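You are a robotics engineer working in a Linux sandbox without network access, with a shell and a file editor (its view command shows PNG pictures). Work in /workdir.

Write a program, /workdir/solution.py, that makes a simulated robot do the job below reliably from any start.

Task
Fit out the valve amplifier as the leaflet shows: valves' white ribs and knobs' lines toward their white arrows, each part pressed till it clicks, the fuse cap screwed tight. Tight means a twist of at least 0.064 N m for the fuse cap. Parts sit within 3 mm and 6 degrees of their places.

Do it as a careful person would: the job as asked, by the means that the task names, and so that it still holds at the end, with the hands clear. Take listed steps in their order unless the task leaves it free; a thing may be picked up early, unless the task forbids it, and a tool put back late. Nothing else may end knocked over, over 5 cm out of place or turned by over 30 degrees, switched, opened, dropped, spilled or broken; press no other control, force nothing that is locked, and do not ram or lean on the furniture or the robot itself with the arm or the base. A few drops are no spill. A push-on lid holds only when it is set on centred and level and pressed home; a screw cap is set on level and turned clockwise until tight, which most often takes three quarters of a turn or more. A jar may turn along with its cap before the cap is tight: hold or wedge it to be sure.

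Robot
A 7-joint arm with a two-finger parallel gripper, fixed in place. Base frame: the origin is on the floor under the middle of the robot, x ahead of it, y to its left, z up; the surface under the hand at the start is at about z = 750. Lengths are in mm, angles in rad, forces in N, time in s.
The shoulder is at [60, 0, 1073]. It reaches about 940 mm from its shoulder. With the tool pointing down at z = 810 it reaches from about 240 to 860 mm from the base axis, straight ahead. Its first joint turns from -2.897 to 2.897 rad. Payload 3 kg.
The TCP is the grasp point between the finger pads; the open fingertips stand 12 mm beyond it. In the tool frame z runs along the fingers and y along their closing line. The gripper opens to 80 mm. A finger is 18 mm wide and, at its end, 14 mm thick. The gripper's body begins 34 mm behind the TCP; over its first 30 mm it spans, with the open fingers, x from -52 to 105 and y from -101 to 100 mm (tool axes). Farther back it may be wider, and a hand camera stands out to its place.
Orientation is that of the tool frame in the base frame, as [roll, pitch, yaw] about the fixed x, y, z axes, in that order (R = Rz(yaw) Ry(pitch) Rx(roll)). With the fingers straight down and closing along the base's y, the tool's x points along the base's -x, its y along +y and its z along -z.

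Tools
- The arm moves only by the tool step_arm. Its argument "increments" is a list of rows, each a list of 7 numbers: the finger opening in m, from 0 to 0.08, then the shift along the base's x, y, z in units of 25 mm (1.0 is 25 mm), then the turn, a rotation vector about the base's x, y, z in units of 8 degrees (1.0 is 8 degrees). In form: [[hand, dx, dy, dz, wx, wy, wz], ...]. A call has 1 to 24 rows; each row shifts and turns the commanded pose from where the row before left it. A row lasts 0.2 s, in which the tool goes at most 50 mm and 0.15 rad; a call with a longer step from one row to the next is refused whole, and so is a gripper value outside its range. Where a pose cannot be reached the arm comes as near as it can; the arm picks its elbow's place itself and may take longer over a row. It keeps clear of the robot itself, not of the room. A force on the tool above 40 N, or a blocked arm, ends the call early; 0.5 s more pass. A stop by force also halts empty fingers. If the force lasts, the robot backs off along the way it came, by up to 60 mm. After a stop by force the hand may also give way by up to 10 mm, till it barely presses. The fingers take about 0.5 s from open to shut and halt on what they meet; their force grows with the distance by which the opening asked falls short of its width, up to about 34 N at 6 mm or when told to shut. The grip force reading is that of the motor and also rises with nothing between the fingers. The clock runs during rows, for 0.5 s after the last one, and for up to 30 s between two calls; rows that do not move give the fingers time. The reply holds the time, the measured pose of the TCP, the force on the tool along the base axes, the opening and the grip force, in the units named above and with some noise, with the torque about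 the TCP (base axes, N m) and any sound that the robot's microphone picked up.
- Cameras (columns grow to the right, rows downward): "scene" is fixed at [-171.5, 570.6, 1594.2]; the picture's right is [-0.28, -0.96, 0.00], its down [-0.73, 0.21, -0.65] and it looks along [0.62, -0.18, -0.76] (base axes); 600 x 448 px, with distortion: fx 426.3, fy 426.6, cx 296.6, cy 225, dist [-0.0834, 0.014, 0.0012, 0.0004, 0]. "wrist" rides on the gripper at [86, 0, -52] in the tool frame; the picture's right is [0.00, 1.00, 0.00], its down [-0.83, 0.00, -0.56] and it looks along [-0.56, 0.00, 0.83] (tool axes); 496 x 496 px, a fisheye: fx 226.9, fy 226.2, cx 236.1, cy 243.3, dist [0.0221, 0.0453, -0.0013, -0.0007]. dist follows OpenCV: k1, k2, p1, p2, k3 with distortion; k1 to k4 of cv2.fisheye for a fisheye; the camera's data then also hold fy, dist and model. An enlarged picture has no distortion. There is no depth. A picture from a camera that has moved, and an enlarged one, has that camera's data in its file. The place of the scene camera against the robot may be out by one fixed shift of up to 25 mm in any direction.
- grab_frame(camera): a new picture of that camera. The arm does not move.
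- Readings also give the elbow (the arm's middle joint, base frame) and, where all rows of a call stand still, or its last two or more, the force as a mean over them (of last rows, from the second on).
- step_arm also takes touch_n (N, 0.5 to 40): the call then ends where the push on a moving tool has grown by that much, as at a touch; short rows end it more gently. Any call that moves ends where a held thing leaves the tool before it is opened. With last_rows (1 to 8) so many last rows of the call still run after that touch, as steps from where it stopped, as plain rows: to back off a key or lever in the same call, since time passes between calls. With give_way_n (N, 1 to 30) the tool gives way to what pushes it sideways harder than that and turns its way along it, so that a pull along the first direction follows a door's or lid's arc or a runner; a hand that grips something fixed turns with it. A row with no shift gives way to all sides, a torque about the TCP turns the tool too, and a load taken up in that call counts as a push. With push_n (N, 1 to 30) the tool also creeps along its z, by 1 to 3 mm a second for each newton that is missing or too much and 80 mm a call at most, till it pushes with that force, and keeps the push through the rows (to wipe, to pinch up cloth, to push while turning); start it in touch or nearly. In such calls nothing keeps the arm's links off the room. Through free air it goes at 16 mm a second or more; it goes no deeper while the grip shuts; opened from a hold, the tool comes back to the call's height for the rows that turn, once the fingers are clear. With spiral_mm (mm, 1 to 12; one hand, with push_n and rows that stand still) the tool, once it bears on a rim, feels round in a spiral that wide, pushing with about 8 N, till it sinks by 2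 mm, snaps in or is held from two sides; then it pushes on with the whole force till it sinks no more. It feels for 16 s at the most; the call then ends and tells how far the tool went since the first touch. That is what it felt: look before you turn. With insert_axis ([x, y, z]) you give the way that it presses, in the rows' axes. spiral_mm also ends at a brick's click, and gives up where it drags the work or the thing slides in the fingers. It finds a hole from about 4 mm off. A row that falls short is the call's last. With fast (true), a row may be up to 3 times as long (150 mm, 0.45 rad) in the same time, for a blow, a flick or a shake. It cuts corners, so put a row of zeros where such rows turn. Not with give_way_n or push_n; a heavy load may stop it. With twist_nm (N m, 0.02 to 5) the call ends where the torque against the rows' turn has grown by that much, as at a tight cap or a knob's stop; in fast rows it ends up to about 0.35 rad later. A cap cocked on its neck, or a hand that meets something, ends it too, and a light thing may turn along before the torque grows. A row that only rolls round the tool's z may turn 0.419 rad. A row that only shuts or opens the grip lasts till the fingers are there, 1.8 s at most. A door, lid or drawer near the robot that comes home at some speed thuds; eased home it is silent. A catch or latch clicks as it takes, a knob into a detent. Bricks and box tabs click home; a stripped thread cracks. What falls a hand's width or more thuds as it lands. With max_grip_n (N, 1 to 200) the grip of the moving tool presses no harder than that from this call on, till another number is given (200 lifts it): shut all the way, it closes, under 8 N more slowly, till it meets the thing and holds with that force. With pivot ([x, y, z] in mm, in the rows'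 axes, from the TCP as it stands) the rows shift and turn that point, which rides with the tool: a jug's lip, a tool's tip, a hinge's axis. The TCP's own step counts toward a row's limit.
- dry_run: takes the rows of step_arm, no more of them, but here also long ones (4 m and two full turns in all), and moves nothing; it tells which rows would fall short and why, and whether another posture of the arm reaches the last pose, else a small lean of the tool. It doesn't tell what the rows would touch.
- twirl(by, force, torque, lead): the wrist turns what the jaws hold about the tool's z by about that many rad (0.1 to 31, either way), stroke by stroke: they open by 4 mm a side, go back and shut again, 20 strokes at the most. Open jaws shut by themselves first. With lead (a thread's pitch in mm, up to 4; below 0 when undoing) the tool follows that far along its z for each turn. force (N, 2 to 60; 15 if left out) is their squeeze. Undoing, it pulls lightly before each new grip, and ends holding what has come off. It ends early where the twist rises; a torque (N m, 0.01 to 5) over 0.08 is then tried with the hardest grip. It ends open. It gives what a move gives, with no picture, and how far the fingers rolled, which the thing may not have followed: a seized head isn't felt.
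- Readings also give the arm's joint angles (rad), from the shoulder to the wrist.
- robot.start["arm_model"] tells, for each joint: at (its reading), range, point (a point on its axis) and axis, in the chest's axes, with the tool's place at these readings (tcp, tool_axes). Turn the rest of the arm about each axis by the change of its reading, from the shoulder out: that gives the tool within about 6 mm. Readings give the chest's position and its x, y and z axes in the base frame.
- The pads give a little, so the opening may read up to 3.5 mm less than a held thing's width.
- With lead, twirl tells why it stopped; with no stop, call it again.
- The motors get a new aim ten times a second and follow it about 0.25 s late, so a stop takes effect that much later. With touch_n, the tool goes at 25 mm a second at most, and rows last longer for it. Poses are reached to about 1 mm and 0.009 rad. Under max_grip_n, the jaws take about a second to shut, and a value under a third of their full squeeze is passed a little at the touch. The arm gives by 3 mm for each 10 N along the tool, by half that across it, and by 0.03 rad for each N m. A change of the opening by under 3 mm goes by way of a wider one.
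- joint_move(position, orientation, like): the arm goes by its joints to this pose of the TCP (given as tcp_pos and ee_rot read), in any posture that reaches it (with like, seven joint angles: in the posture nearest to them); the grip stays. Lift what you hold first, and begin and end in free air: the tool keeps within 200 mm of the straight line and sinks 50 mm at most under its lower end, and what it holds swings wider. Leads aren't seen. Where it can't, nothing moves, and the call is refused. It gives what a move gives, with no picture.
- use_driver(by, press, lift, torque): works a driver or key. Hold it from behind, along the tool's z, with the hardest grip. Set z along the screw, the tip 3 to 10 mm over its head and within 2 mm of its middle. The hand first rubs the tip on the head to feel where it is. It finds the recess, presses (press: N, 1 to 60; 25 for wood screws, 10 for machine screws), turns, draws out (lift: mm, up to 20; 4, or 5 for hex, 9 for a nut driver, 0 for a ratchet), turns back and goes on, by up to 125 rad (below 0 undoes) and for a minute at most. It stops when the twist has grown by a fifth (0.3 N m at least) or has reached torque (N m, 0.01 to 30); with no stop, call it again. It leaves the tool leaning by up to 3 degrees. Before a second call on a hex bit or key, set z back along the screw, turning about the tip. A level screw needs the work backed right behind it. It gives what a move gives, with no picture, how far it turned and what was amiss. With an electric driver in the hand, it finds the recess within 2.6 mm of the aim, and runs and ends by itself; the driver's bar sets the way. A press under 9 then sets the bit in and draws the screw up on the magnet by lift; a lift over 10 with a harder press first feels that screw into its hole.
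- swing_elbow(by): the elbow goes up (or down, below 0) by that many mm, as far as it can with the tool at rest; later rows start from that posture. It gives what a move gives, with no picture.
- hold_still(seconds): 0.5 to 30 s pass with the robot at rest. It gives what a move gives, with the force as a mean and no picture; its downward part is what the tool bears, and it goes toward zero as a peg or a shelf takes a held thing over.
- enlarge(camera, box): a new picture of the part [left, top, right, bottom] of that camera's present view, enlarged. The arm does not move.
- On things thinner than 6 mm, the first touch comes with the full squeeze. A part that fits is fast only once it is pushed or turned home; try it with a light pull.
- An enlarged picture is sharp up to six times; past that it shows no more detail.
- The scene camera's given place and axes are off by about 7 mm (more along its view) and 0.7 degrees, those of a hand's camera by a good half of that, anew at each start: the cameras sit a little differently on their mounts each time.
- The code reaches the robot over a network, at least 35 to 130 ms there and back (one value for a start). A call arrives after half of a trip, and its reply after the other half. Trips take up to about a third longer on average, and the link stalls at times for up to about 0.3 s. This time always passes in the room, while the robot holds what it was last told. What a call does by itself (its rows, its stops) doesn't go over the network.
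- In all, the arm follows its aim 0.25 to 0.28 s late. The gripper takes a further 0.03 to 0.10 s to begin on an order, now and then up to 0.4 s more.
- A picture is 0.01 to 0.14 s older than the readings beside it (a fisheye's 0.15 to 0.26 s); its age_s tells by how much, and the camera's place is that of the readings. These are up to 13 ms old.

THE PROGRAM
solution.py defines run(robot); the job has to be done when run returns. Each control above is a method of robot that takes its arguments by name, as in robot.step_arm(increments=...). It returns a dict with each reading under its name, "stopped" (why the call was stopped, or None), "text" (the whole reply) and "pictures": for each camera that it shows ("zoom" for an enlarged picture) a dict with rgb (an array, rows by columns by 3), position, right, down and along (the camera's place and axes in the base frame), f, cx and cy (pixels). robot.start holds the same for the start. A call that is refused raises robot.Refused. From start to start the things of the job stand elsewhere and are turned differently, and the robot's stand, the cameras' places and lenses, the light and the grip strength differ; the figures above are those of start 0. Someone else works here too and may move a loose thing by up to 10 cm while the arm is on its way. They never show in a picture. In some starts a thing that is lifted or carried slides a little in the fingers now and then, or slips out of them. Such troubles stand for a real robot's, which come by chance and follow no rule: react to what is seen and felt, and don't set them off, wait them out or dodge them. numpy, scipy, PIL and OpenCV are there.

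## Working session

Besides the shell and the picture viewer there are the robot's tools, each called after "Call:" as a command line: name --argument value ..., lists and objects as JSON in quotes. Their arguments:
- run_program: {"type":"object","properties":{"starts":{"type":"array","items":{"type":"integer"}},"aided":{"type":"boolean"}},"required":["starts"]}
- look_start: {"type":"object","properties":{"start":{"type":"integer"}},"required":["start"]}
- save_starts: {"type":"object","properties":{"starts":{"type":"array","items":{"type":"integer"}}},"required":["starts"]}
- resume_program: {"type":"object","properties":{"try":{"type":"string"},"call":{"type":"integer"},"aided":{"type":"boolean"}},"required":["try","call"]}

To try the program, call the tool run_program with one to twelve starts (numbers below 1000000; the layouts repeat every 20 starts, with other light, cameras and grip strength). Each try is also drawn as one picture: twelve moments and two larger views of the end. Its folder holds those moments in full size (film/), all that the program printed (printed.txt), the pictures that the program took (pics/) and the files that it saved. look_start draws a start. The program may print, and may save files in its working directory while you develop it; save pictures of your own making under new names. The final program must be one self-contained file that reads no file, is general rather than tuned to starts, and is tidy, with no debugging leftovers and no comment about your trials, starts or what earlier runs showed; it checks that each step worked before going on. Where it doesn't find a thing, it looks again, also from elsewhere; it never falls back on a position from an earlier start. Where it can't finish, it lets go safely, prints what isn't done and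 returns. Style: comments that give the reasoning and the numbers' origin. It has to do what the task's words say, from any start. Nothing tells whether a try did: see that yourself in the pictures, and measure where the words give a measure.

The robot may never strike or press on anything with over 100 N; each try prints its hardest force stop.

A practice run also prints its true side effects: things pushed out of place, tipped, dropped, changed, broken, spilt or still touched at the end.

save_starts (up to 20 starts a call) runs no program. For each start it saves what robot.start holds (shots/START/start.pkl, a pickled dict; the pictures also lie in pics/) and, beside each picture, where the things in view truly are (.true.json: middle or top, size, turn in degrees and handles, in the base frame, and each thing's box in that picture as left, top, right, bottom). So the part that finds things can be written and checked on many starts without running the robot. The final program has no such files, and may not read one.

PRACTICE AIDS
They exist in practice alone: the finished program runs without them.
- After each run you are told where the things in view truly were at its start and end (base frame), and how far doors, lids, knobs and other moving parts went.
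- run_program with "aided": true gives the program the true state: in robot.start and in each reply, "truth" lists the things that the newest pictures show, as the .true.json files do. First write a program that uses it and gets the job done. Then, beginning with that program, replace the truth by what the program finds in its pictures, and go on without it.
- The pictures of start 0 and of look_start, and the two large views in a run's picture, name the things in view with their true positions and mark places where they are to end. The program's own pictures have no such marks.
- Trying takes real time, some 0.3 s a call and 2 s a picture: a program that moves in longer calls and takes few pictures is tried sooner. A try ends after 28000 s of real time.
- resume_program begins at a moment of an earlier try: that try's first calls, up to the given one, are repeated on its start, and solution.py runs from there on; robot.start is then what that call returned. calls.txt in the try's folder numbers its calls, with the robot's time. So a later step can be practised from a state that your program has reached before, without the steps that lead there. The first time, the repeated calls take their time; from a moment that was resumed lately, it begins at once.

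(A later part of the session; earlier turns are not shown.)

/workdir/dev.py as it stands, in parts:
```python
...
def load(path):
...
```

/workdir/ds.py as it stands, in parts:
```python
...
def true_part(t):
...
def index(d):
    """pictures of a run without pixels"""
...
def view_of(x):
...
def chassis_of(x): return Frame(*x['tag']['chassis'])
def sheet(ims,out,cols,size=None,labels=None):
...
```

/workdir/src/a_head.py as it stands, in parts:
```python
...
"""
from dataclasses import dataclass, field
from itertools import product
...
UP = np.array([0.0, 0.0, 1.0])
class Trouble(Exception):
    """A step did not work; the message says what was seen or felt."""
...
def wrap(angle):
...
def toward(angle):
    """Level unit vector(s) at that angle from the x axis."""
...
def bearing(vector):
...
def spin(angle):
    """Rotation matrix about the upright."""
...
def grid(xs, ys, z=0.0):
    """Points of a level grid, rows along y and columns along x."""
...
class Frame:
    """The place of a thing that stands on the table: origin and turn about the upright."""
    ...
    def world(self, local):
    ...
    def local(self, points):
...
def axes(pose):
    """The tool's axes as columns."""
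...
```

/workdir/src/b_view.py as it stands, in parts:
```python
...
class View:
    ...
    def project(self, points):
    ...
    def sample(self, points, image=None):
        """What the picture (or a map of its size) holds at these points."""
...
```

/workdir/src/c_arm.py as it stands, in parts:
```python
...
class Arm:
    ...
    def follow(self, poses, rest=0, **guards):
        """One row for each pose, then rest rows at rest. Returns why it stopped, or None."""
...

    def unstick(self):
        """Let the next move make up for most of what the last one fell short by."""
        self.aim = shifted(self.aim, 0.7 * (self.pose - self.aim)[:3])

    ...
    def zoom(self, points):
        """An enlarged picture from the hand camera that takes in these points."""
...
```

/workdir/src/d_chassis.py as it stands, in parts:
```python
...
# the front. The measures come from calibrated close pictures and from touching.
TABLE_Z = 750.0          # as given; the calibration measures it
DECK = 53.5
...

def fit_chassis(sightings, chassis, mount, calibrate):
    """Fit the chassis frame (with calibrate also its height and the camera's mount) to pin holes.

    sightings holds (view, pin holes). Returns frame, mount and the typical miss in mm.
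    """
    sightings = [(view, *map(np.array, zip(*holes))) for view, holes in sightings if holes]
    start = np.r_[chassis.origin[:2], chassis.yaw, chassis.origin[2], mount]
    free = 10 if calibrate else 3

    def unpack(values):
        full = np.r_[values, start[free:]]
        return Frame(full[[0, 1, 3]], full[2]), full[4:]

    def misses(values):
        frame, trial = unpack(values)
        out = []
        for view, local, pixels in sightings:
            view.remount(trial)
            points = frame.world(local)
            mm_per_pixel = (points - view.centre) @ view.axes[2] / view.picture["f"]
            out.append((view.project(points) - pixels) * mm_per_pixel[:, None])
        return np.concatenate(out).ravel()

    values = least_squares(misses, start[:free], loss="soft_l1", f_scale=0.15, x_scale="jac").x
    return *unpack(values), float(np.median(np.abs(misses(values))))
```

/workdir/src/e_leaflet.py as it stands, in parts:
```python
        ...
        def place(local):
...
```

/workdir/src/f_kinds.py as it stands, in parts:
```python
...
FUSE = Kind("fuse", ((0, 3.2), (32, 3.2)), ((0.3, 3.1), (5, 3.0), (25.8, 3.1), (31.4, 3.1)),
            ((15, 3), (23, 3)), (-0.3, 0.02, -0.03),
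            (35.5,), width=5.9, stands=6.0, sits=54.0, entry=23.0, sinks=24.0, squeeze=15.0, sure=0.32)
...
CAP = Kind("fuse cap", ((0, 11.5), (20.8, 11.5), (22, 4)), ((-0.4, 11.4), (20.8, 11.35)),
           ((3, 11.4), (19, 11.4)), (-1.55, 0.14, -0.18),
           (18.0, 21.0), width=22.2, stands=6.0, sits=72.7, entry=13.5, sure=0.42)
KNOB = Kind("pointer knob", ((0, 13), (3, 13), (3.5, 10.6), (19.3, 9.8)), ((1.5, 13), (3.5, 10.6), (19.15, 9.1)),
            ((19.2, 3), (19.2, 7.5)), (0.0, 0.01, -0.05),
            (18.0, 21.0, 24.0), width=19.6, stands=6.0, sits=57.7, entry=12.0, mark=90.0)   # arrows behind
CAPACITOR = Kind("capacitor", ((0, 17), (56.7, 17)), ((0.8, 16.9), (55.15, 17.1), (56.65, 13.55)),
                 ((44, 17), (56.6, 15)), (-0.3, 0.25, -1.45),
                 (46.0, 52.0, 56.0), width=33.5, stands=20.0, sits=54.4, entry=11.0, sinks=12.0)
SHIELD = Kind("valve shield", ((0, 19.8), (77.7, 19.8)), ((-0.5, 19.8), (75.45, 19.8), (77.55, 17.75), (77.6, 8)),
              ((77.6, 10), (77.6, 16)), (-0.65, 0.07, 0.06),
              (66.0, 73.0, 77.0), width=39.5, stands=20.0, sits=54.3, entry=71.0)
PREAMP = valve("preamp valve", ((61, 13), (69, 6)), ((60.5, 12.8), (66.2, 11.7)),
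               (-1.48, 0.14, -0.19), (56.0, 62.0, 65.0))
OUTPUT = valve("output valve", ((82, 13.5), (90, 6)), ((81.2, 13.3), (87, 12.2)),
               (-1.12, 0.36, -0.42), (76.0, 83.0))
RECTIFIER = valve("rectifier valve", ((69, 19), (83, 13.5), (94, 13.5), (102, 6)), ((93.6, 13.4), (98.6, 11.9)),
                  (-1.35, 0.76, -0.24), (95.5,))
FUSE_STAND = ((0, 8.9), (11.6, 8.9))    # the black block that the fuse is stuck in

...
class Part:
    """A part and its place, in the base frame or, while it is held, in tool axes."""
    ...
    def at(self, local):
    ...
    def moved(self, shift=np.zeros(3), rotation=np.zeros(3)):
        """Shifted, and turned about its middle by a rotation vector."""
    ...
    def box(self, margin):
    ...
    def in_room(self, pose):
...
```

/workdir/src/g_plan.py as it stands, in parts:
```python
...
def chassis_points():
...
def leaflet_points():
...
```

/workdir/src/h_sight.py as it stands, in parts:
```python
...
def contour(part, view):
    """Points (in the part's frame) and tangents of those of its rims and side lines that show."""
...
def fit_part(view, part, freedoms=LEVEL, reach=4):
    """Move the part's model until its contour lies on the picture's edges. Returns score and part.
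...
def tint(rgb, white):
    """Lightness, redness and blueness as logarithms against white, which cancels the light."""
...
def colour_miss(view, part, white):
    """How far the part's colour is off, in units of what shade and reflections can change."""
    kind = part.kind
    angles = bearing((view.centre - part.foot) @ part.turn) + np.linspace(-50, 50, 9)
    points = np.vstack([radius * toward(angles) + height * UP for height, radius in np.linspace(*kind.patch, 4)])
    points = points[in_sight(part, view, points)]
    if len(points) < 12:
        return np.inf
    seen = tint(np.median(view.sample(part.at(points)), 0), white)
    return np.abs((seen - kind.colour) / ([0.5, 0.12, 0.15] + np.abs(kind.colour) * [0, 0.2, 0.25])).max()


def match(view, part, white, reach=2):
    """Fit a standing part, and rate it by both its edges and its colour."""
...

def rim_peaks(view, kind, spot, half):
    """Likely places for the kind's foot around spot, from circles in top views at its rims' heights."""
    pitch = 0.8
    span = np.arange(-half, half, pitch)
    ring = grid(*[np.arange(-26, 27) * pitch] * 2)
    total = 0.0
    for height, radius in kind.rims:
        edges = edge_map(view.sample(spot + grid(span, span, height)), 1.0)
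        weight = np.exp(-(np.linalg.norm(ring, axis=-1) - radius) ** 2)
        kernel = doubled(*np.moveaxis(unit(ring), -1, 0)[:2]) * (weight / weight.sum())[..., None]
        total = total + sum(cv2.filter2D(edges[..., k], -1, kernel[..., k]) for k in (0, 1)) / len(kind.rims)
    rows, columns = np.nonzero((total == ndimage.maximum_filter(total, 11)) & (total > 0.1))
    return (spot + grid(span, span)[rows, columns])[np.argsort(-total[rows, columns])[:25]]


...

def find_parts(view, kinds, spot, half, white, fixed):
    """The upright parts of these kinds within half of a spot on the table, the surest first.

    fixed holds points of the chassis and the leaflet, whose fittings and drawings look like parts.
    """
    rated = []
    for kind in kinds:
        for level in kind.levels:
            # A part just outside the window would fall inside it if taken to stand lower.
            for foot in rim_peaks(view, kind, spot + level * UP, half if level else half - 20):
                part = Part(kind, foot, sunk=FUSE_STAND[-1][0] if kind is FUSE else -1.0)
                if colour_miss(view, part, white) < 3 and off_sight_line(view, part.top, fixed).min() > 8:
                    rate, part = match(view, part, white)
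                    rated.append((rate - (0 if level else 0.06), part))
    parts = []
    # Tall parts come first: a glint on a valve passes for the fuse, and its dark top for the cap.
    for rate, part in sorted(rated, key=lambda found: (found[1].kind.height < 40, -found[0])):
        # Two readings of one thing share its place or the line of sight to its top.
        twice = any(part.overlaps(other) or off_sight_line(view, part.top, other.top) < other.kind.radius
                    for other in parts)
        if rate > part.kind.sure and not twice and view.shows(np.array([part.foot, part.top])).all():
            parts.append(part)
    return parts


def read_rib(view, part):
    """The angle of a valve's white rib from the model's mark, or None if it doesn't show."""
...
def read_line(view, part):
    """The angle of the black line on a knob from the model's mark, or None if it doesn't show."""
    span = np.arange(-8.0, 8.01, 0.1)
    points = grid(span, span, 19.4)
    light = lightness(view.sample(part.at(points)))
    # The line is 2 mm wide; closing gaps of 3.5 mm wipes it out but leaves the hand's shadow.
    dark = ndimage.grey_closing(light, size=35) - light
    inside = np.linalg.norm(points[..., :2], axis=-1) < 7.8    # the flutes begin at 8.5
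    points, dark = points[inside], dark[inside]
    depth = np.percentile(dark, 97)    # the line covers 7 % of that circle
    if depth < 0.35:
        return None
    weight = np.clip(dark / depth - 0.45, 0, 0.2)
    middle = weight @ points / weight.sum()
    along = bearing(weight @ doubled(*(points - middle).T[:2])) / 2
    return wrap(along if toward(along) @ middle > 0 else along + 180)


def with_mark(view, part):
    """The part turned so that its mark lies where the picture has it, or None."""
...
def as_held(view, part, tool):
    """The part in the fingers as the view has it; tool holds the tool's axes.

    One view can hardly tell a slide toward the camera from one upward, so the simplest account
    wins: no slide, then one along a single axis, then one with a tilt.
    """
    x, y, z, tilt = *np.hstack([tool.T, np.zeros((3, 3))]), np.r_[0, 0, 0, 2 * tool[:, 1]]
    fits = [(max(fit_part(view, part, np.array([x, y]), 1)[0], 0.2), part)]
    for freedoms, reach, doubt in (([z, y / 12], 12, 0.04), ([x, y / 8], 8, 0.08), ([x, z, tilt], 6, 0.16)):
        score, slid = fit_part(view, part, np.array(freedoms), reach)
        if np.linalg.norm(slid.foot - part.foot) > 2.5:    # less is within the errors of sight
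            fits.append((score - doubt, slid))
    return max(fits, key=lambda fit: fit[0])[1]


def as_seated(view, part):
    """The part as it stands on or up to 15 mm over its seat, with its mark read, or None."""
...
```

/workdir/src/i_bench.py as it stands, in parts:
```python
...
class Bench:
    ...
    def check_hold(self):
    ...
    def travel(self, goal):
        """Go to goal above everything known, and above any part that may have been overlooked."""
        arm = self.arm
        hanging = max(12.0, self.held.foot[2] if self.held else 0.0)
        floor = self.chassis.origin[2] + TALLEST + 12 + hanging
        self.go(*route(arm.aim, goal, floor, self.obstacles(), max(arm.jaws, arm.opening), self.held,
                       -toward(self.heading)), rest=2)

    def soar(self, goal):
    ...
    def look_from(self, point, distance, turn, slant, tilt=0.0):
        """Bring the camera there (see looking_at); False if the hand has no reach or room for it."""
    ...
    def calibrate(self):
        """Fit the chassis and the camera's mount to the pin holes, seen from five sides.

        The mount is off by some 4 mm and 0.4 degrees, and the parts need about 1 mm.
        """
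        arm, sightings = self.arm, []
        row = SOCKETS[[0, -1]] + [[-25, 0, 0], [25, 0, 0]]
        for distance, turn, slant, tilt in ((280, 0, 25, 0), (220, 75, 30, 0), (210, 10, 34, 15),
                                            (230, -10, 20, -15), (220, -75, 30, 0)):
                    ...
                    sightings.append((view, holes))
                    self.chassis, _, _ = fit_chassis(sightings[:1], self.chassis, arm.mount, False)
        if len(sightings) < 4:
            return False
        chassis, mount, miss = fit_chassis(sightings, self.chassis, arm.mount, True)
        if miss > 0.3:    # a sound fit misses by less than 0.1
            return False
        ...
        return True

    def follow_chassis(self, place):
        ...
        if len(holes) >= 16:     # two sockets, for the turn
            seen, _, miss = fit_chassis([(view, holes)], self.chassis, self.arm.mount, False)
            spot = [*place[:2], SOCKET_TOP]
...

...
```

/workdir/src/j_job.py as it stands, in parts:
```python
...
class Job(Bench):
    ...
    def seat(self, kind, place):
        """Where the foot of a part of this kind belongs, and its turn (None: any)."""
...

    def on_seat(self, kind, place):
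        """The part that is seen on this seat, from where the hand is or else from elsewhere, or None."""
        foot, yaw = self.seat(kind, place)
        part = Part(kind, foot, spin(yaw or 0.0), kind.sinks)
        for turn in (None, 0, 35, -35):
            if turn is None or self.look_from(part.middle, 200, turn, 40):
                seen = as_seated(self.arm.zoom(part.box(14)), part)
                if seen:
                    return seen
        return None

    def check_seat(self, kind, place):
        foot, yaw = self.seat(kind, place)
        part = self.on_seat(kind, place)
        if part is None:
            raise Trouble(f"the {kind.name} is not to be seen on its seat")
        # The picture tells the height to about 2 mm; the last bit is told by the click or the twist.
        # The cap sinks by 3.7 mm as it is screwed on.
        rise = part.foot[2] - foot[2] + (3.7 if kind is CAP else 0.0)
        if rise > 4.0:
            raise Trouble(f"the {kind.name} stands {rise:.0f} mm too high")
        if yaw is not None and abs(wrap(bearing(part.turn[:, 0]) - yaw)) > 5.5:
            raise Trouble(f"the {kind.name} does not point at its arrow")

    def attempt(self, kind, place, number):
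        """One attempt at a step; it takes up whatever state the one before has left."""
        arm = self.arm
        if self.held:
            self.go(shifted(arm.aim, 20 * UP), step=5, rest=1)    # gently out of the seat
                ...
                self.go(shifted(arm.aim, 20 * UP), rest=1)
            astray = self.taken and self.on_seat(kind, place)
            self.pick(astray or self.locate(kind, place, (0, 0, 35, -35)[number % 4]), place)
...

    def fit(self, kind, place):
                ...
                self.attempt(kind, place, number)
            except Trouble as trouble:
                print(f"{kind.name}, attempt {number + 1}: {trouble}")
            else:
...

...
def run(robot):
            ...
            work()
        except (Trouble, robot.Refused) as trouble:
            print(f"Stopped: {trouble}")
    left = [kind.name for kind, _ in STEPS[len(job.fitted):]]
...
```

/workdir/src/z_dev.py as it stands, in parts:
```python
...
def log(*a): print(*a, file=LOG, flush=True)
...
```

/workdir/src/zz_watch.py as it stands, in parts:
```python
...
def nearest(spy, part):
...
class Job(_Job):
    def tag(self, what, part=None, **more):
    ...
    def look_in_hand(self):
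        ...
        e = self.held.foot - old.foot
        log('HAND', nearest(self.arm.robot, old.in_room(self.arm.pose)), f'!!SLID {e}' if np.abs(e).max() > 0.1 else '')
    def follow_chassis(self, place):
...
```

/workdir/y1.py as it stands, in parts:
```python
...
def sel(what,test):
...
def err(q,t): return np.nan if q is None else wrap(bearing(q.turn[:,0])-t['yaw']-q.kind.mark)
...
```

```bash
cd /workdir && cat > j3.py <<'E'
from ds import *
P=pickle.load(open('idx2.pkl','rb'))
def fixed_of(x):
    ch=chassis_of(x); return np.vstack([ch.world(chassis_points()),Frame(*x['tag']['leaflet']).world(leaflet_points())])
ims=[];lab=[]
for run in sorted({x['run'] for x in P}):
    xs=[x for x in P if x['run']==run and x['what']=='note']
    for x in xs[:1]:
        v=view_of(x); T=[true_part(t) for t in x['truth'] if t['name']=='fuse' and t['centre'][2]<790]
        if not T: continue
        p=T[0]; p.sunk=11.6; w=x['tag']['white']; ch=chassis_of(x)
        pk=rim_peaks(v,FUSE,np.r_[x['tag']['spot'][:2],ch.origin[2]+6],x['tag']['half']); d=np.linalg.norm(pk-p.foot,axis=1)
        print(run,x['n'],'true %.2f %.2f %.2f'%(match(v,p,w)[0],fit_part(v,p,reach=2)[0],colour_miss(v,p,w)),'peak',d.argmin(),len(d),pk[d.argmin()]-p.foot,[round(match(v,Part(FUSE,f,sunk=11.6),w)[0],2) for f in pk[d<9]], ch.local(p.foot))
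        c=v.project(p.middle).astype(int); ims.append(v.rgb[max(c[1]-45,0):c[1]+45,max(c[0]-45,0):c[0]+45]); lab.append(run[-3:])
sheet([cv2.resize(i,(240,240),interpolation=cv2.INTER_CUBIC) for i in ims],'pics/j3.png',5,None,lab)
E
time python3 j3.py
```

```text
023_start80 14 true 0.54 0.54 0.04 peak 0 25 [ 1.32 -0.17 -1.13] [np.float64(0.54), 0.0] [-237.56 -169.92    7.13]
023_start87 14 true 0.49 0.51 0.19 peak 1 25 [ 3.36  0.46 -0.01] [0.0, np.float64(0.49)] [-212.15 -132.37    6.01]
023_start95 14 true 0.43 0.46 0.18 peak 1 25 [ 2.22 -0.32  0.06] [0.0, np.float64(0.43), 0.0] [-228.07 -104.01    5.94]
024_start101 14 true 0.54 0.56 0.26 peak 0 25 [ 1.33 -2.02 -0.89] [np.float64(0.54), 0.0, np.float64(0.31)] [-207.27 -183.22    6.89]
024_start102 14 true 0.59 0.60 0.15 peak 0 25 [ 1.52 -0.49 -0.31] [np.float64(0.59), 0.0, 0.0, np.float64(0.01)] [-214.96 -168.83    6.31]
024_start103 14 true 0.47 0.54 0.24 peak 1 25 [0.84 1.21 0.17] [0.0, np.float64(0.47)] [-258.78 -139.88    5.83]
024_start104 14 true 0.65 0.66 0.69 peak 0 25 [1.29 0.04 0.37] [np.float64(0.65), 0.0] [-263.41 -146.2     5.63]
024_start105 14 true 0.52 0.58 0.26 peak 1 25 [2.67 1.35 0.41] [0.0, np.float64(0.53), 0.0, 0.0] [-244.52 -111.55    5.59]
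024_start106 14 true 0.57 0.58 0.07 peak 0 25 [ 2.04  0.53 -0.49] [np.float64(0.57), 0.0, 0.0, 0.0] [-246.48 -114.11    6.49]
024_start108 14 true 0.51 0.58 0.42 peak 1 25 [2.64 0.66 0.11] [0.0, np.float64(0.56), 0.0, 0.0] [-259.35 -120.81    5.89]
024_start109 14 true 0.45 0.45 0.10 peak 1 25 [ 2.05 -0.54  0.16] [0.0, np.float64(0.44)] [-226.12 -132.28    5.84]
024_start110 14 true 0.57 0.59 0.37 peak 0 25 [-1.38 -0.51  0.49] [np.float64(0.57), 0.0] [-242.53 -197.22    5.51]
024_start111 14 true 0.55 0.55 0.36 peak 0 25 [ 1.08 -0.83 -3.08] [np.float64(0.55), 0.0, 0.0] [-199.34 -168.25    9.08]
024_start112 14 true 0.34 0.42 0.12 peak 2 25 [5.84 1.53 0.34] [0.0, np.float64(0.31), 0.0] [-215.65  -81.31    5.66]
024_start113 14 true 0.55 0.56 0.64 peak 0 25 [ 3.2   0.88 -0.08] [np.float64(0.55), 0.0, 0.0] [-212.81 -147.55    6.08]
real	0m4.135s
user	0m4.095s
sys	0m0.201s
```

View /workdir/pics/j3.png

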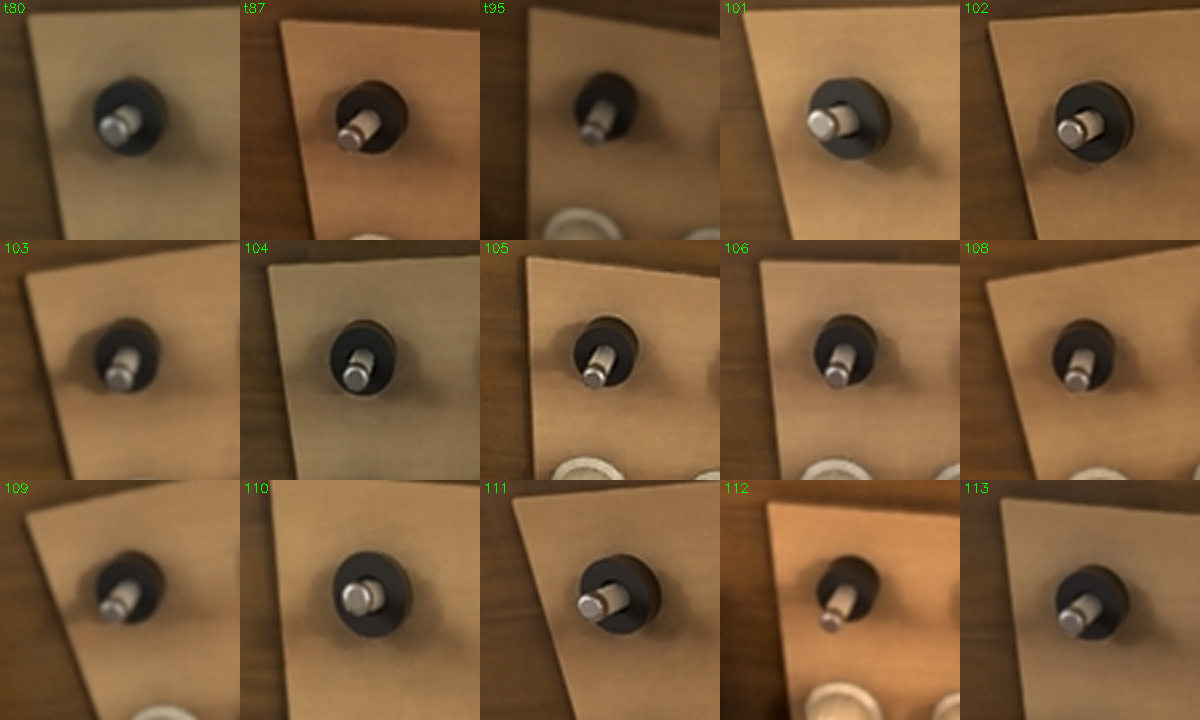

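```bash
cd /workdir && for d in runs/023_* runs/024_*; do echo "$d: $(grep -a '^     ' $d/x.txt | grep -a '!!OFF\|\] $' | sed 's/ err.*yaw/ y/; s/  */ /g' | cut -c1-60 | tr '\n' ';' | cut -c1-600)"; done
```

```text
runs/023_start80:  fuse cap [-295.66 -171.05 6. ] ;
runs/023_start87:  fuse cap [-270.47 -128.91 6. ] ; output valve [ 377.32 -184.27 6. ] y -32.2 !!OFF; pointer knob [-200.79 -77.77 0. ] y -39.0 !!OFF; output valve [ 377.98 -182.45 6. ] y -32.2 !!OFF; preamp valve [322.46 -87.86 6. ] y 17.9 !!OFF;
runs/023_start95:  fuse cap [-284.93 -95.56 6. ] ;
runs/024_start101:  fuse cap [-264.38 -184.9 6. ] ;
runs/024_start102:  fuse cap [-273.25 -170.65 6. ] ; output valve [262.71 -4.56 6. ] y 36.1 !!OFF;
runs/024_start103:  fuse cap [-316.46 -147.77 6. ] ; output valve [ 370.6 -132.66 6. ] y -27.8 !!OFF; output valve [260.9 5.99 6. ] y 27.2 !!OFF; output valve [388.08 -8.57 6. ] y -27.8 !!OFF; output valve [318.21 -65.99 6. ] y -13.7 !!OFF;
runs/024_start104:  fuse cap [-320.78 -148.23 6. ] ; output valve [309.47 -88.3 6. ] y -29.6 !!OFF;
runs/024_start105:  fuse cap [-302.01 -105.92 6. ] ;
runs/024_start106:  fuse cap [-304.55 -113.35 6. ] ; output valve [ 343.25 -101.69 6. ] y -31.5 !!OFF; output valve [227.49 33.63 6. ] y 23.5 !!OFF;
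runs/024_start108:  fuse cap [-315.87 -129.43 6. ] ; output valve [ 342.34 -126.36 6. ] y -22.0 !!OFF; output valve [334.73 -43.38 6. ] y -22.0 !!OFF;
runs/024_start109:  fuse cap [-283.21 -144. 6. ] ; output valve [266.89 -66.33 6. ] y 13.5 !!OFF;
runs/024_start110:  fuse cap [-301.56 -194.57 6. ] ;
runs/024_start111:  fuse cap [-258.21 -171.96 6. ] ; fuse [-200.5 -168.82 6. ] y 0.0 !!OFF; pointer knob [-285. -123.24 6. ] y -0.6 !!OFF; pointer knob [-328.99 -125.64 6. ] y 0.0 !!OFF; pointer knob [-240.9 -120.92 6. ] y -0.4 !!OFF; pointer knob [-197.08 -118.52 6. ] y -1.1 !!OFF; lamp jewel [-315.99 -175.37 6. ] y 0.0 !!OFF; capacitor [379.94 -98.65 20. ] y 0.0 !!OFF; valve shield [373.2 -35.22 20. ] y 0.0 !!OFF; valve shield [245.74 -49.27 20. ] y 0.0 !!OFF; capacitor [ 252.67 -112.69 20. ] y 0.0 !!OFF; output valve [365.58 27.78 6. ] y -41.5 !!OFF; rectifier valve [302.12 21.15 6. ] y 1.4 !!OFF; valve shiel
runs/024_start112:  fuse cap [-272.78 -76.79 6. ] ; output valve [ 357. -120.2 6. ] y -35.1 !!OFF; fuse [294.03 19.74 6. ] y 0.0 !!OFF; fuse [280.13 23.21 6. ] y 0.0 !!OFF; fuse [286.88 -71.34 6. ] y 0.0 !!OFF; fuse [299.58 13.12 6. ] y 0.0 !!OFF; fuse [282.77 17.12 6. ] y 0.0 !!OFF; fuse [305.01 11.86 6. ] y 0.0 !!OFF; output valve [293.17 -53.66 6. ] y 19.9 !!OFF; fuse [296.96 15.56 6. ] y 0.0 !!OFF; fuse [280.14 19.58 6. ] y 0.0 !!OFF; fuse [303.86 14.08 6. ] y 0.0 !!OFF; fuse [298.2 14.7 6. ] y 0.0 !!OFF; fuse [281.41 18.63 6. ] y 0.0 !!OFF; fuse cap [-273.29 -76.91 6. ] ; output valve [ 357.4 -119.93 6. ] y
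runs/024_start113:  fuse cap [-270.78 -142.15 6. ] ;
```

```bash
cd /workdir && cat > j4.py <<'E'
from ds import *
P=pickle.load(open('idx2.pkl','rb'))
def fixed_of(x):
    ch=chassis_of(x); return np.vstack([ch.world(chassis_points()),Frame(*x['tag']['leaflet']).world(leaflet_points())])
ims=[];lab=[];TR=[];FA=[]
for run in sorted({x['run'] for x in P}):
    if run.endswith('111'): continue
    xs=[x for x in P if x['run']==run and x['what']=='note']
    for x in xs[1:3]:
        v=view_of(x); w=x['tag']['white']; ch=chassis_of(x)
        for p in find_parts(v,[CAPACITOR,SHIELD,PREAMP,RECTIFIER,OUTPUT],np.r_[x['tag']['spot'][:2],ch.origin[2]],x['tag']['half'],w,fixed_of(x)):
            if not p.kind.mark: continue
            ok=any(t['name']==p.kind.name and np.linalg.norm(t['centre']-p.middle)<5 for t in x['truth'])
            rec=(p.kind.name[:3],round(fit_part(v,p,reach=0)[0],2),round(colour_miss(v,p,w),2),with_mark(v,p) is not None)
            (TR if ok else FA).append(rec)
            if not ok:
                im=v.rgb.copy(); pts,_=contour(p,v)
                for c in v.project(p.at(pts)): cv2.circle(im,tuple(int(a) for a in c),1,(0,255,0),-1)
                ims.append(im); lab.append(run[-3:]+str(rec))
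print(FA)
for k in('out','pre','rec'):
    a=np.array([r[1:] for r in TR if r[0]==k],float); print(k,len(a),np.sort(a[:,0]-0.1*a[:,1])[:8],np.sort(a[:,0])[:8],np.sort(a[:,1])[-4:],a[:,2].mean())
sheet(ims[:8],'pics/j4.png',4,370,lab)
E
time python3 j4.py
```

```text
[('out', 0.47, np.float64(0.75), False), ('out', 0.45, np.float64(0.77), False), ('out', 0.4, np.float64(1.22), True), ('out', 0.54, np.float64(0.85), False), ('out', 0.58, np.float64(0.4), False), ('out', 0.46, np.float64(0.53), False), ('out', 0.39, np.float64(1.06), False), ('out', 0.51, np.float64(0.99), False), ('out', 0.48, np.float64(0.74), False)]
out 35 [0.27 0.27 0.28 0.29 0.29 0.3  0.3  0.3 ] [0.32 0.33 0.35 0.35 0.35 0.35 0.35 0.36] [0.94 1.04 1.08 1.12] 0.45714285714285713
pre 50 [0.28 0.29 0.32 0.33 0.33 0.33 0.33 0.33] [0.38 0.38 0.39 0.4  0.4  0.41 0.41 0.43] [1.23 1.23 1.36 1.53] 0.78
rec 19 [0.26 0.27 0.27 0.28 0.29 0.3  0.31 0.31] [0.33 0.34 0.35 0.35 0.36 0.36 0.36 0.36] [0.69 0.84 0.92 0.95] 1.0
real	0m52.437s
user	0m51.885s
sys	0m0.681s
```

View /workdir/pics/j4.png

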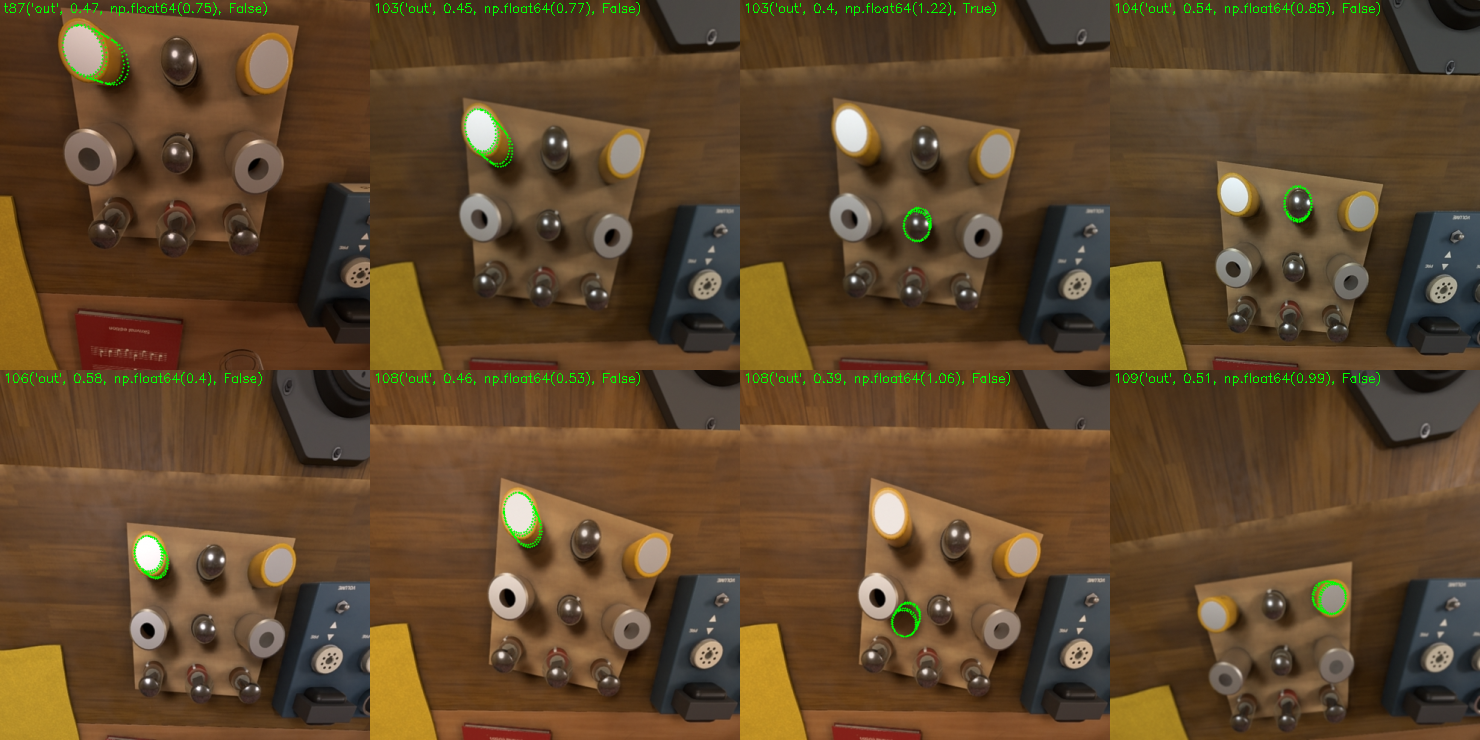

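```bash
cd /workdir && cat > y2.py <<'E'
from y1 import *
R=[];ims=[];lab=[]
for x,v,p,t in sel('hand',lambda n:n=='pointer knob'):
    A=axes(v.pose); z=np.zeros(3); sc,q=fit_part(v,p,np.array([np.r_[A[:,0],z],np.r_[A[:,1],z]]),2)
    r=[err(p,t),err(with_mark(v,p),t),err(with_mark(v,q),t),sc,*((q.foot-p.foot)@A)[:2]]; R.append(r)
    if not abs(r[2])<1.5 or abs(r[0])>3 or len(R)==1:
        span=np.arange(-12,12,0.1); ims.append(v.sample(q.at(grid(span,span,19.4)))); lab.append(x['run'][-3:]+' %.1f %.1f %.1f'%tuple(r[:3]))
R=np.array(R); print(R[np.argsort(-np.abs(np.nan_to_num(R[:,2],nan=99)))][:14]); print(np.sort(np.abs(R[:,0]))[-12:])
sheet(ims[:18],'pics/y2.png',6,None,lab)
E
time python3 y2.py
```

```text
[[ 1.    0.35 22.    0.19 -0.44 -0.74]
 [ 0.82  0.79 18.12  0.25 -0.25 -0.35]
 [ 0.8   0.41 12.89  0.33 -0.65 -0.47]
 [-0.25 -5.96 -2.88  0.36  0.14  0.02]
 [ 0.46 -1.06 -1.13  0.33 -0.69  0.67]
 [-2.32  0.77  0.99  0.39  1.3  -0.34]
 [-0.17 -0.08  0.97  0.23  0.3  -1.  ]
 [ 0.78  1.44  0.94  0.25 -0.65 -1.03]
 [-0.36  0.34  0.94  0.31  0.28  0.69]
 [ 0.37  3.19  0.93  0.36 -0.69  1.14]
 [ 0.64  0.53  0.78  0.33 -0.36 -0.11]
 [ 0.43  0.71  0.75  0.35 -0.01  0.15]
 [ 0.59  0.39  0.74  0.37 -0.1   0.94]
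 [-0.36 -0.54 -0.73  0.27 -0.03 -0.28]]
[0.92 0.96 1.   1.03 1.17 1.3  1.37 2.11 2.19 2.32 2.73 2.75]
real	0m6.311s
user	0m6.199s
sys	0m0.305s
```

View /workdir/pics/y2.png

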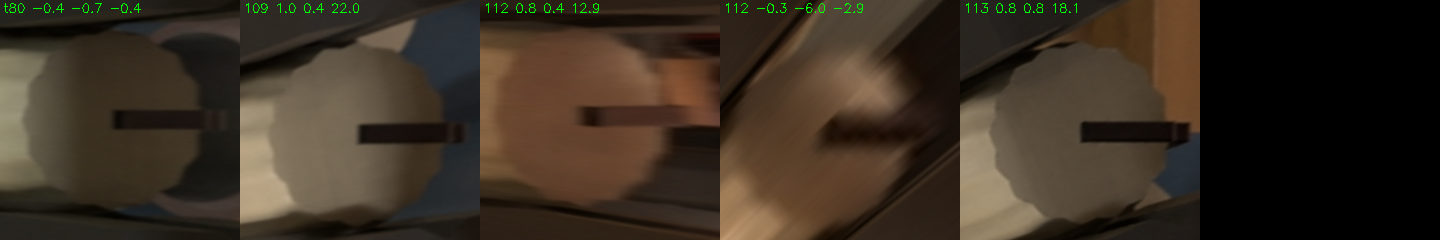

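```bash
cd /workdir && python3 - <<'E'
import re
p='src/h_sight.py'; s=open(p).read()
old=s[s.index("    inside = np.linalg.norm(points[..., :2], axis=-1) < 7.8"):s.index("    middle = weight @ points / weight.sum()")]
new='''    inside = np.linalg.norm(points[..., :2], axis=-1) < 7.8    # the flutes begin at 8.5
    depth = np.percentile(dark[inside], 97)    # the line covers 7 % of that circle
    if depth < 0.35:
        return None
    weight = np.clip(dark / depth - 0.45, 0, 0.2) * inside
    blobs, _ = ndimage.label(weight)
    line = blobs == np.bincount(blobs[blobs > 0]).argmax()    # a finger's edge makes a smaller one
    points, weight = points[line], weight[line]
'''
s=s.replace(old,new); open(p,'w').write(s)
E
time python3 y1.py
```

```text
knob in hand
  prior                  n 56 none 0 mean 0.03 sd 0.91 [1.37 2.11 2.19 2.32 2.73 2.75]
  read                   n 56 none 0 mean 0.07 sd 0.51 [0.77 0.79 0.82 1.06 1.27 1.44]
  fit+read               n 56 none 0 mean 0.08 sd 0.47 [0.75 0.78 0.93 0.94 0.99 1.13]
valve pre
  prior                  n 71 none 0 mean 0.83 sd 1.97 [3.81 4.11 4.19 4.46 6.55 6.58]
  fit+read               n 71 none 0 mean -0.50 sd 1.17 [2.55 2.64 2.67 2.95 3.17 3.52]
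  base side              n 71 none 0 mean -0.58 sd 1.98 [3.39 3.51 4.58 5.18 5.86 8.49]
  base xy                n 71 none 0 mean -0.22 sd 1.62 [2.55 2.82 3.01 3.73 4.46 7.94]
  shift                  n 71 none 0 mean 0.28 sd 0.30 [0.75 0.92 0.95 0.99 1.26 1.28]
valve hand
  prior                  n 71 none 0 mean -0.53 sd 1.23 [2.57 2.64 2.95 3.03 3.19 3.23]
  fit+read               n 71 none 0 mean -0.35 sd 1.66 [3.19 3.27 3.44 3.49 4.57 5.71]
  base side              n 71 none 0 mean 0.09 sd 1.32 [2.22 2.25 2.38 2.97 3.03 3.83]
  base xy                n 71 none 0 mean 0.12 sd 1.10 [1.94 1.96 1.97 2.06 2.33 2.75]
  shift                  n 71 none 0 mean 0.34 sd 0.30 [0.86 0.88 0.89 0.95 1.18 1.29]
valve done
  prior                  n 72 none 0 mean -0.40 sd 1.38 [2.7  2.96 3.09 3.16 3.22 3.48]
  fit+read               n 72 none 0 mean -0.15 sd 1.29 [1.83 1.86 2.06 2.36 4.62 6.58]
  base side              n 72 none 0 mean -0.08 sd 1.29 [2.15 2.31 2.72 3.22 3.27 4.68]
  base xy                n 72 none 0 mean -0.32 sd 1.55 [3.31 4.32 4.41 4.5  4.88 5.05]
  shift                  n 72 none 0 mean 0.23 sd 0.22 [0.51 0.53 0.74 0.81 0.86 1.2 ]
real	0m28.576s
user	0m27.454s
sys	0m1.316s
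```

```bash
cd /workdir && cp -r src src_bak1 && python3 - <<'E'
def sub(p,old,new):
    p='src/'+p; s=open(p).read(); assert s.count(old)==1,(p,old,s.count(old)); open(p,'w').write(s.replace(old,new))
sub('a_head.py','from dataclasses import dataclass, field','from dataclasses import dataclass, field, replace')
# settle
sub('c_arm.py','''    def unstick(self):''','''    def settle(self):
        """Wait while the arm creeps on after a long move: a picture is 0.2 s older than its given place."""
        for _ in range(4):
            before = self.pose
            self.follow([], rest=1)
            change = np.abs(self.pose - before)
            if change[:3].max() < 0.35 and change[3:].max() < 0.12:    # three times the readings' noise
                break

    def unstick(self):''')
sub('i_bench.py','''                       -toward(self.heading)), rest=2)
''','''                       -toward(self.heading)), rest=1)
        arm.settle()
        self.check_hold()
''')
# table height
sub('d_chassis.py','''TABLE_Z = 750.0          # as given; the calibration measures it''','''TABLE_Z = 750.0          # as given; the calibration checks it''')
sub('d_chassis.py','''def fit_chassis(sightings, chassis, mount, calibrate):
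    """Fit the chassis frame (with calibrate also its height and the camera's mount) to pin holes.

    sightings holds (view, pin holes). Returns frame, mount and the typical miss in mm.
    """
    sightings = [(view, *map(np.array, zip(*holes))) for view, holes in sightings if holes]
    start = np.r_[chassis.origin[:2], chassis.yaw, chassis.origin[2], mount]
    free = 10 if calibrate else 3

    def unpack(values):
        full = np.r_[values, start[free:]]
        return Frame(full[[0, 1, 3]], full[2]), full[4:]
''','''PLACE_ONLY, WITH_MOUNT, WITH_HEIGHT = 3, 9, 10    # how many of x, y, yaw, mount (six) and z are fitted


def fit_chassis(sightings, chassis, mount, free):
    """Fit the chassis frame, and the camera's mount if that is free, to pin holes.

    sightings holds (view, pin holes). Returns frame, mount and the typical miss in mm.
    """
    sightings = [(view, *map(np.array, zip(*holes))) for view, holes in sightings if holes]
    start = np.r_[chassis.origin[:2], chassis.yaw, mount, chassis.origin[2]]

    def unpack(values):
        full = np.r_[values, start[free:]]
        return Frame(full[[0, 1, 9]], full[2]), full[3:9]
''')
sub('i_bench.py','fit_chassis(sightings[:1], self.chassis, arm.mount, False)','fit_chassis(sightings[:1], self.chassis, arm.mount, PLACE_ONLY)')
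sub('i_bench.py','fit_chassis([(view, holes)], self.chassis, self.arm.mount, False)','fit_chassis([(view, holes)], self.chassis, self.arm.mount, PLACE_ONLY)')
sub('i_bench.py','''        chassis, mount, miss = fit_chassis(sightings, self.chassis, arm.mount, True)
''','''        chassis, mount, miss = fit_chassis(sightings, self.chassis, arm.mount, WITH_HEIGHT)
        # The views tell the table's height only to 3 mm, so the given one stands unless it is plainly off.
        if abs(chassis.origin[2] - self.chassis.origin[2]) < 5:
            chassis, mount, miss = fit_chassis(sightings, self.chassis, arm.mount, WITH_MOUNT)
''')
# colour, fuse stand, ordering
sub('h_sight.py','''    return np.abs((seen - kind.colour) / ([0.5, 0.12, 0.15] + np.abs(kind.colour) * [0, 0.2, 0.25])).max()
''','''    # Cameras differ most in how they render strong colours.
    leeway = np.array([0.5, 0.12, 0.15]) + np.abs(kind.colour[1:]).max() * np.array([0, 0.2, 0.2])
    return np.abs((seen - kind.colour) / leeway).max()
''')
sub('h_sight.py','''def rim_peaks(view, kind, spot, half):
    """Likely places for the kind's foot around spot, from circles in top views at its rims' heights."""''','''def rim_peaks(view, rims, spot, half):
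    """Likely places around spot for the foot of a thing with these rims, from circles in top views."""''')
sub('h_sight.py','for height, radius in kind.rims:','for height, radius in rims:')
sub('h_sight.py','for k in (0, 1)) / len(kind.rims)','for k in (0, 1)) / len(rims)')
sub('h_sight.py','''def find_parts(view, kinds''','''def find_stands(view, spot, half, white):
    """Likely places for the fuse, by its black stand: that is easier to see, and glints don't mimic it."""
    height = FUSE_STAND[-1][0]
    top = 6.5 * toward(np.arange(0, 360, 15)) + height * UP
    # The stand is about 1.6 darker than white (see tint), wood 1.0 at the most.
    return [foot for foot in rim_peaks(view, FUSE_STAND[-1:], spot, half)
            if tint(np.percentile(view.sample(foot + top), 60, axis=0), white)[0] < -1.15]


def find_parts(view, kinds''')
sub('h_sight.py','''            for foot in rim_peaks(view, kind, spot + level * UP, half if level else half - 20):
''','''            window = spot + level * UP, half if level else half - 20
            for foot in find_stands(view, *window, white) if kind is FUSE else rim_peaks(view, kind.rims, *window):
''')
sub('h_sight.py','''    # Tall parts come first: a glint on a valve passes for the fuse, and its dark top for the cap.
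    for rate, part in sorted(rated, key=lambda found: (found[1].kind.height < 40, -found[0])):
''','''    # The plainest kinds come first: from above a capacitor can pass for a valve, and a valve for the cap.
    for rate, part in sorted(rated, key=lambda found: (found[1].kind.height < 40, found[1].kind in VALVES, -found[0])):
''')
sub('f_kinds.py','''FUSE_STAND =''','''VALVES = (PREAMP, OUTPUT, RECTIFIER)
FUSE_STAND =''')
# marks in the hand
sub('h_sight.py','''    return max(fits, key=lambda fit: fit[0])[1]


def as_seated''','''    part = max(fits, key=lambda fit: fit[0])[1]
    return part.moved(rotation=turn_in_hand(view, part) * part.turn[:, 2])


def turn_in_hand(view, part):
    """The best guess of how far the held part's mark lies from the model's."""
    angle, trust = None, 0.0
    if part.kind is KNOB:       # its flutes turn it by a few degrees as the fingers shut
        angle, trust = read_line(view, part), 1.0
    if part.kind in VALVES:     # this reading and the one before the grasp are each good to 1.2 degrees
        base = Part(replace(part.kind, rims=part.kind.rims[:2]), part.foot, part.turn)    # the fingers hide the glass
        angle, trust = read_rib(view, fit_part(view, base, reach=2)[1]), 0.5
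    return trust * angle if angle is not None and abs(angle) < 10 else 0.0


def as_seated''')
# seat check
s=open('src/j_job.py').read()
old=s[s.index('    def on_seat(self'):s.index('    def attempt(self')]
sub('j_job.py',old,'''    def on_seat(self, kind, place):
        """Yields the part as it is seen on this seat: from where the hand is, then from three sides."""
        foot, yaw = self.seat(kind, place)
        part = Part(kind, foot, spin(yaw or 0.0), kind.sinks)
        for turn in (None, 0, 35, -35):
            if turn is None or self.look_from(part.middle, 200, turn, 40):
                seen = as_seated(self.arm.zoom(part.box(14)), part)
                if seen:
                    yield seen

    def check_seat(self, kind, place):
        """See that the part sits right. One view may mislead, so a fault has to show in most of them."""
        foot, yaw = self.seat(kind, place)
        errors, fault = [], "is not to be seen on its seat"
        for part in self.on_seat(kind, place):
            # The cap sinks by 3.7 mm as it is screwed on.
            errors.append([part.foot[2] - foot[2] + (3.7 if kind is CAP else 0.0),
                           0.0 if yaw is None else wrap(bearing(part.turn[:, 0]) - yaw)])
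            rise, turn = np.median(errors, 0)
            if rise > 4.0:    # pictures tell the height to about 2 mm; the click or the twist told the rest
                fault = f"stands {rise:.0f} mm too high"
            elif abs(turn) > 5.0:
                fault = f"points {abs(turn):.0f} degrees off its arrow"
            else:
                return
        raise Trouble(f"the {kind.name} {fault}")

''')
sub('j_job.py','astray = self.taken and self.on_seat(kind, place)','astray = self.taken and next(self.on_seat(kind, place), None)')
sub('j_job.py','''            except Trouble as trouble:
                print(f"{kind.name}, attempt''','''            except (Trouble, self.arm.robot.Refused) as trouble:
                print(f"{kind.name}, attempt''')
sub('j_job.py','''        except (Trouble, robot.Refused) as trouble:
''','''        except Exception as trouble:    # whatever it was, the hand must still let go and get clear
''')
s=open('src/zz_watch.py').read()
old=s[s.index('    def on_seat(self'):s.index('    def attempt(self')]
sub('zz_watch.py',old,'''    def on_seat(self, kind, place):
        foot, yaw = self.seat(kind, place); self.tag('done', Part(kind, foot, spin(yaw or 0.0)))
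        for p in super().on_seat(kind, place):
            log('SEAT', kind.name, p and (round(p.foot[2] - foot[2], 1), round(wrap(bearing(p.turn[:, 0]) - (yaw or 0)), 1), nearest(self.arm.robot, p)), repr(self.arm.sounds)); yield p
    def work(self):
        try: super().work()
        except Exception: log('!!STOP', traceback.format_exc()); raise
''')
sub('zz_watch.py',"log('HAND', nearest(self.arm.robot, old.in_room(self.arm.pose)),","log('HAND', old.kind.name, nearest(self.arm.robot, old.in_room(self.arm.pose)), '->', nearest(self.arm.robot, self.held.in_room(self.arm.pose))[-9:],")
E
./build.sh watch
cat > j5.py <<'E'
from ds import *
P=pickle.load(open('idx2.pkl','rb'))
def fixed_of(x):
    ch=chassis_of(x); return np.vstack([ch.world(chassis_points()),Frame(*x['tag']['leaflet']).world(leaflet_points())])
D=[];W=[]
for run in sorted({x['run'] for x in P}):
    xs=[x for x in P if x['run']==run and x['what']=='note']
    out=[]
    for x in xs[:4] if not run.endswith('112') else xs[:18]:
        v=view_of(x); w=x['tag']['white']; ch=chassis_of(x); spot=np.r_[x['tag']['spot'][:2],ch.origin[2]]
        T=[true_part(t) for t in x['truth'] if t['name']=='fuse' and t['centre'][2]<790 and np.abs(t['centre']-spot)[:2].max()<x['tag']['half']]
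        ps=find_parts(v,[FUSE],spot,x['tag']['half'],w,fixed_of(x))
        top=6.5*toward(np.arange(0,360,15))+11.6*UP
        if T: D.append(tint(np.percentile(v.sample(T[0].foot+top),60,axis=0),w)[0]); W.append(tint(np.percentile(v.sample(T[0].foot+top+25*toward(ch.yaw)),60,axis=0),w)[0])
        out.append(('T' if T else '-')+''.join(f" {np.linalg.norm(p.foot-T[0].foot) if T else 99:.1f}/{match(v,p,w)[0]:.2f}" for p in ps))
    print(run,out,flush=True)
print(np.sort(D),np.sort(W))
E
time python3 j5.py
```

```text
1600 solution.py
023_start80 ['T 1.1/0.54', '-', '-', 'T 1.2/0.35']
023_start87 ['T 0.7/0.49', '-', '-', 'T 1.0/0.37']
023_start95 ['T 3.8/0.00', '-', '-', 'T 1.4/0.34']
024_start101 ['T', '-', '-', 'T 1.2/0.66']
024_start102 ['T 0.7/0.59', '-', '-', 'T 0.5/0.68']
024_start103 ['T 1.8/0.00', '-', '-', 'T 0.6/0.55']
024_start104 ['T 1.0/0.65', '-', '-', 'T 1.0/0.68']
024_start105 ['T 2.1/0.52', '-', '-', 'T 0.4/0.69']
024_start106 ['T 6.6/0.58', '-', '-', 'T 0.9/0.67']
024_start108 ['T 1.4/0.00', '-', '-', 'T 0.8/0.67']
024_start109 ['T 3.4/0.00', '-', '-', 'T 1.8/0.52']
024_start110 ['T 1.5/0.57', '-', '-', 'T 1.5/0.65']
024_start111 ['T 3.3/0.56', '-', '-', 'T 3.5/0.70']
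024_start112 ['T 0.8/0.36', '-', '-', '-', '-', '-', '-', '-', '-', '-', '-', '-', 'T 3.7/0.00', '-', '-', 'T 1.5/0.56', '-', '-']
024_start113 ['T 1.6/0.55', '-', '-', 'T 0.7/0.65']
[-1.56 -1.47 -1.43 -1.41 -1.41 -1.41 -1.4  -1.4  -1.4  -1.39 -1.38 -1.38 -1.37 -1.37 -1.37 -1.37 -1.36 -1.36 -1.35 -1.34 -1.34 -1.34 -1.33 -1.3  -1.29 -1.27 -1.27 -1.25 -1.24 -1.16 -0.99] [-1.01 -0.94 -0.87 -0.86 -0.85 -0.85 -0.85 -0.85 -0.84 -0.84 -0.81 -0.8  -0.79 -0.79 -0.77 -0.77 -0.75 -0.73 -0.72 -0.71 -0.64 -0.62 -0.62 -0.6  -0.59 -0.58 -0.57 -0.56 -0.53 -0.49 -0.48]
real	0m11.934s
user	0m11.645s
sys	0m0.535s
```

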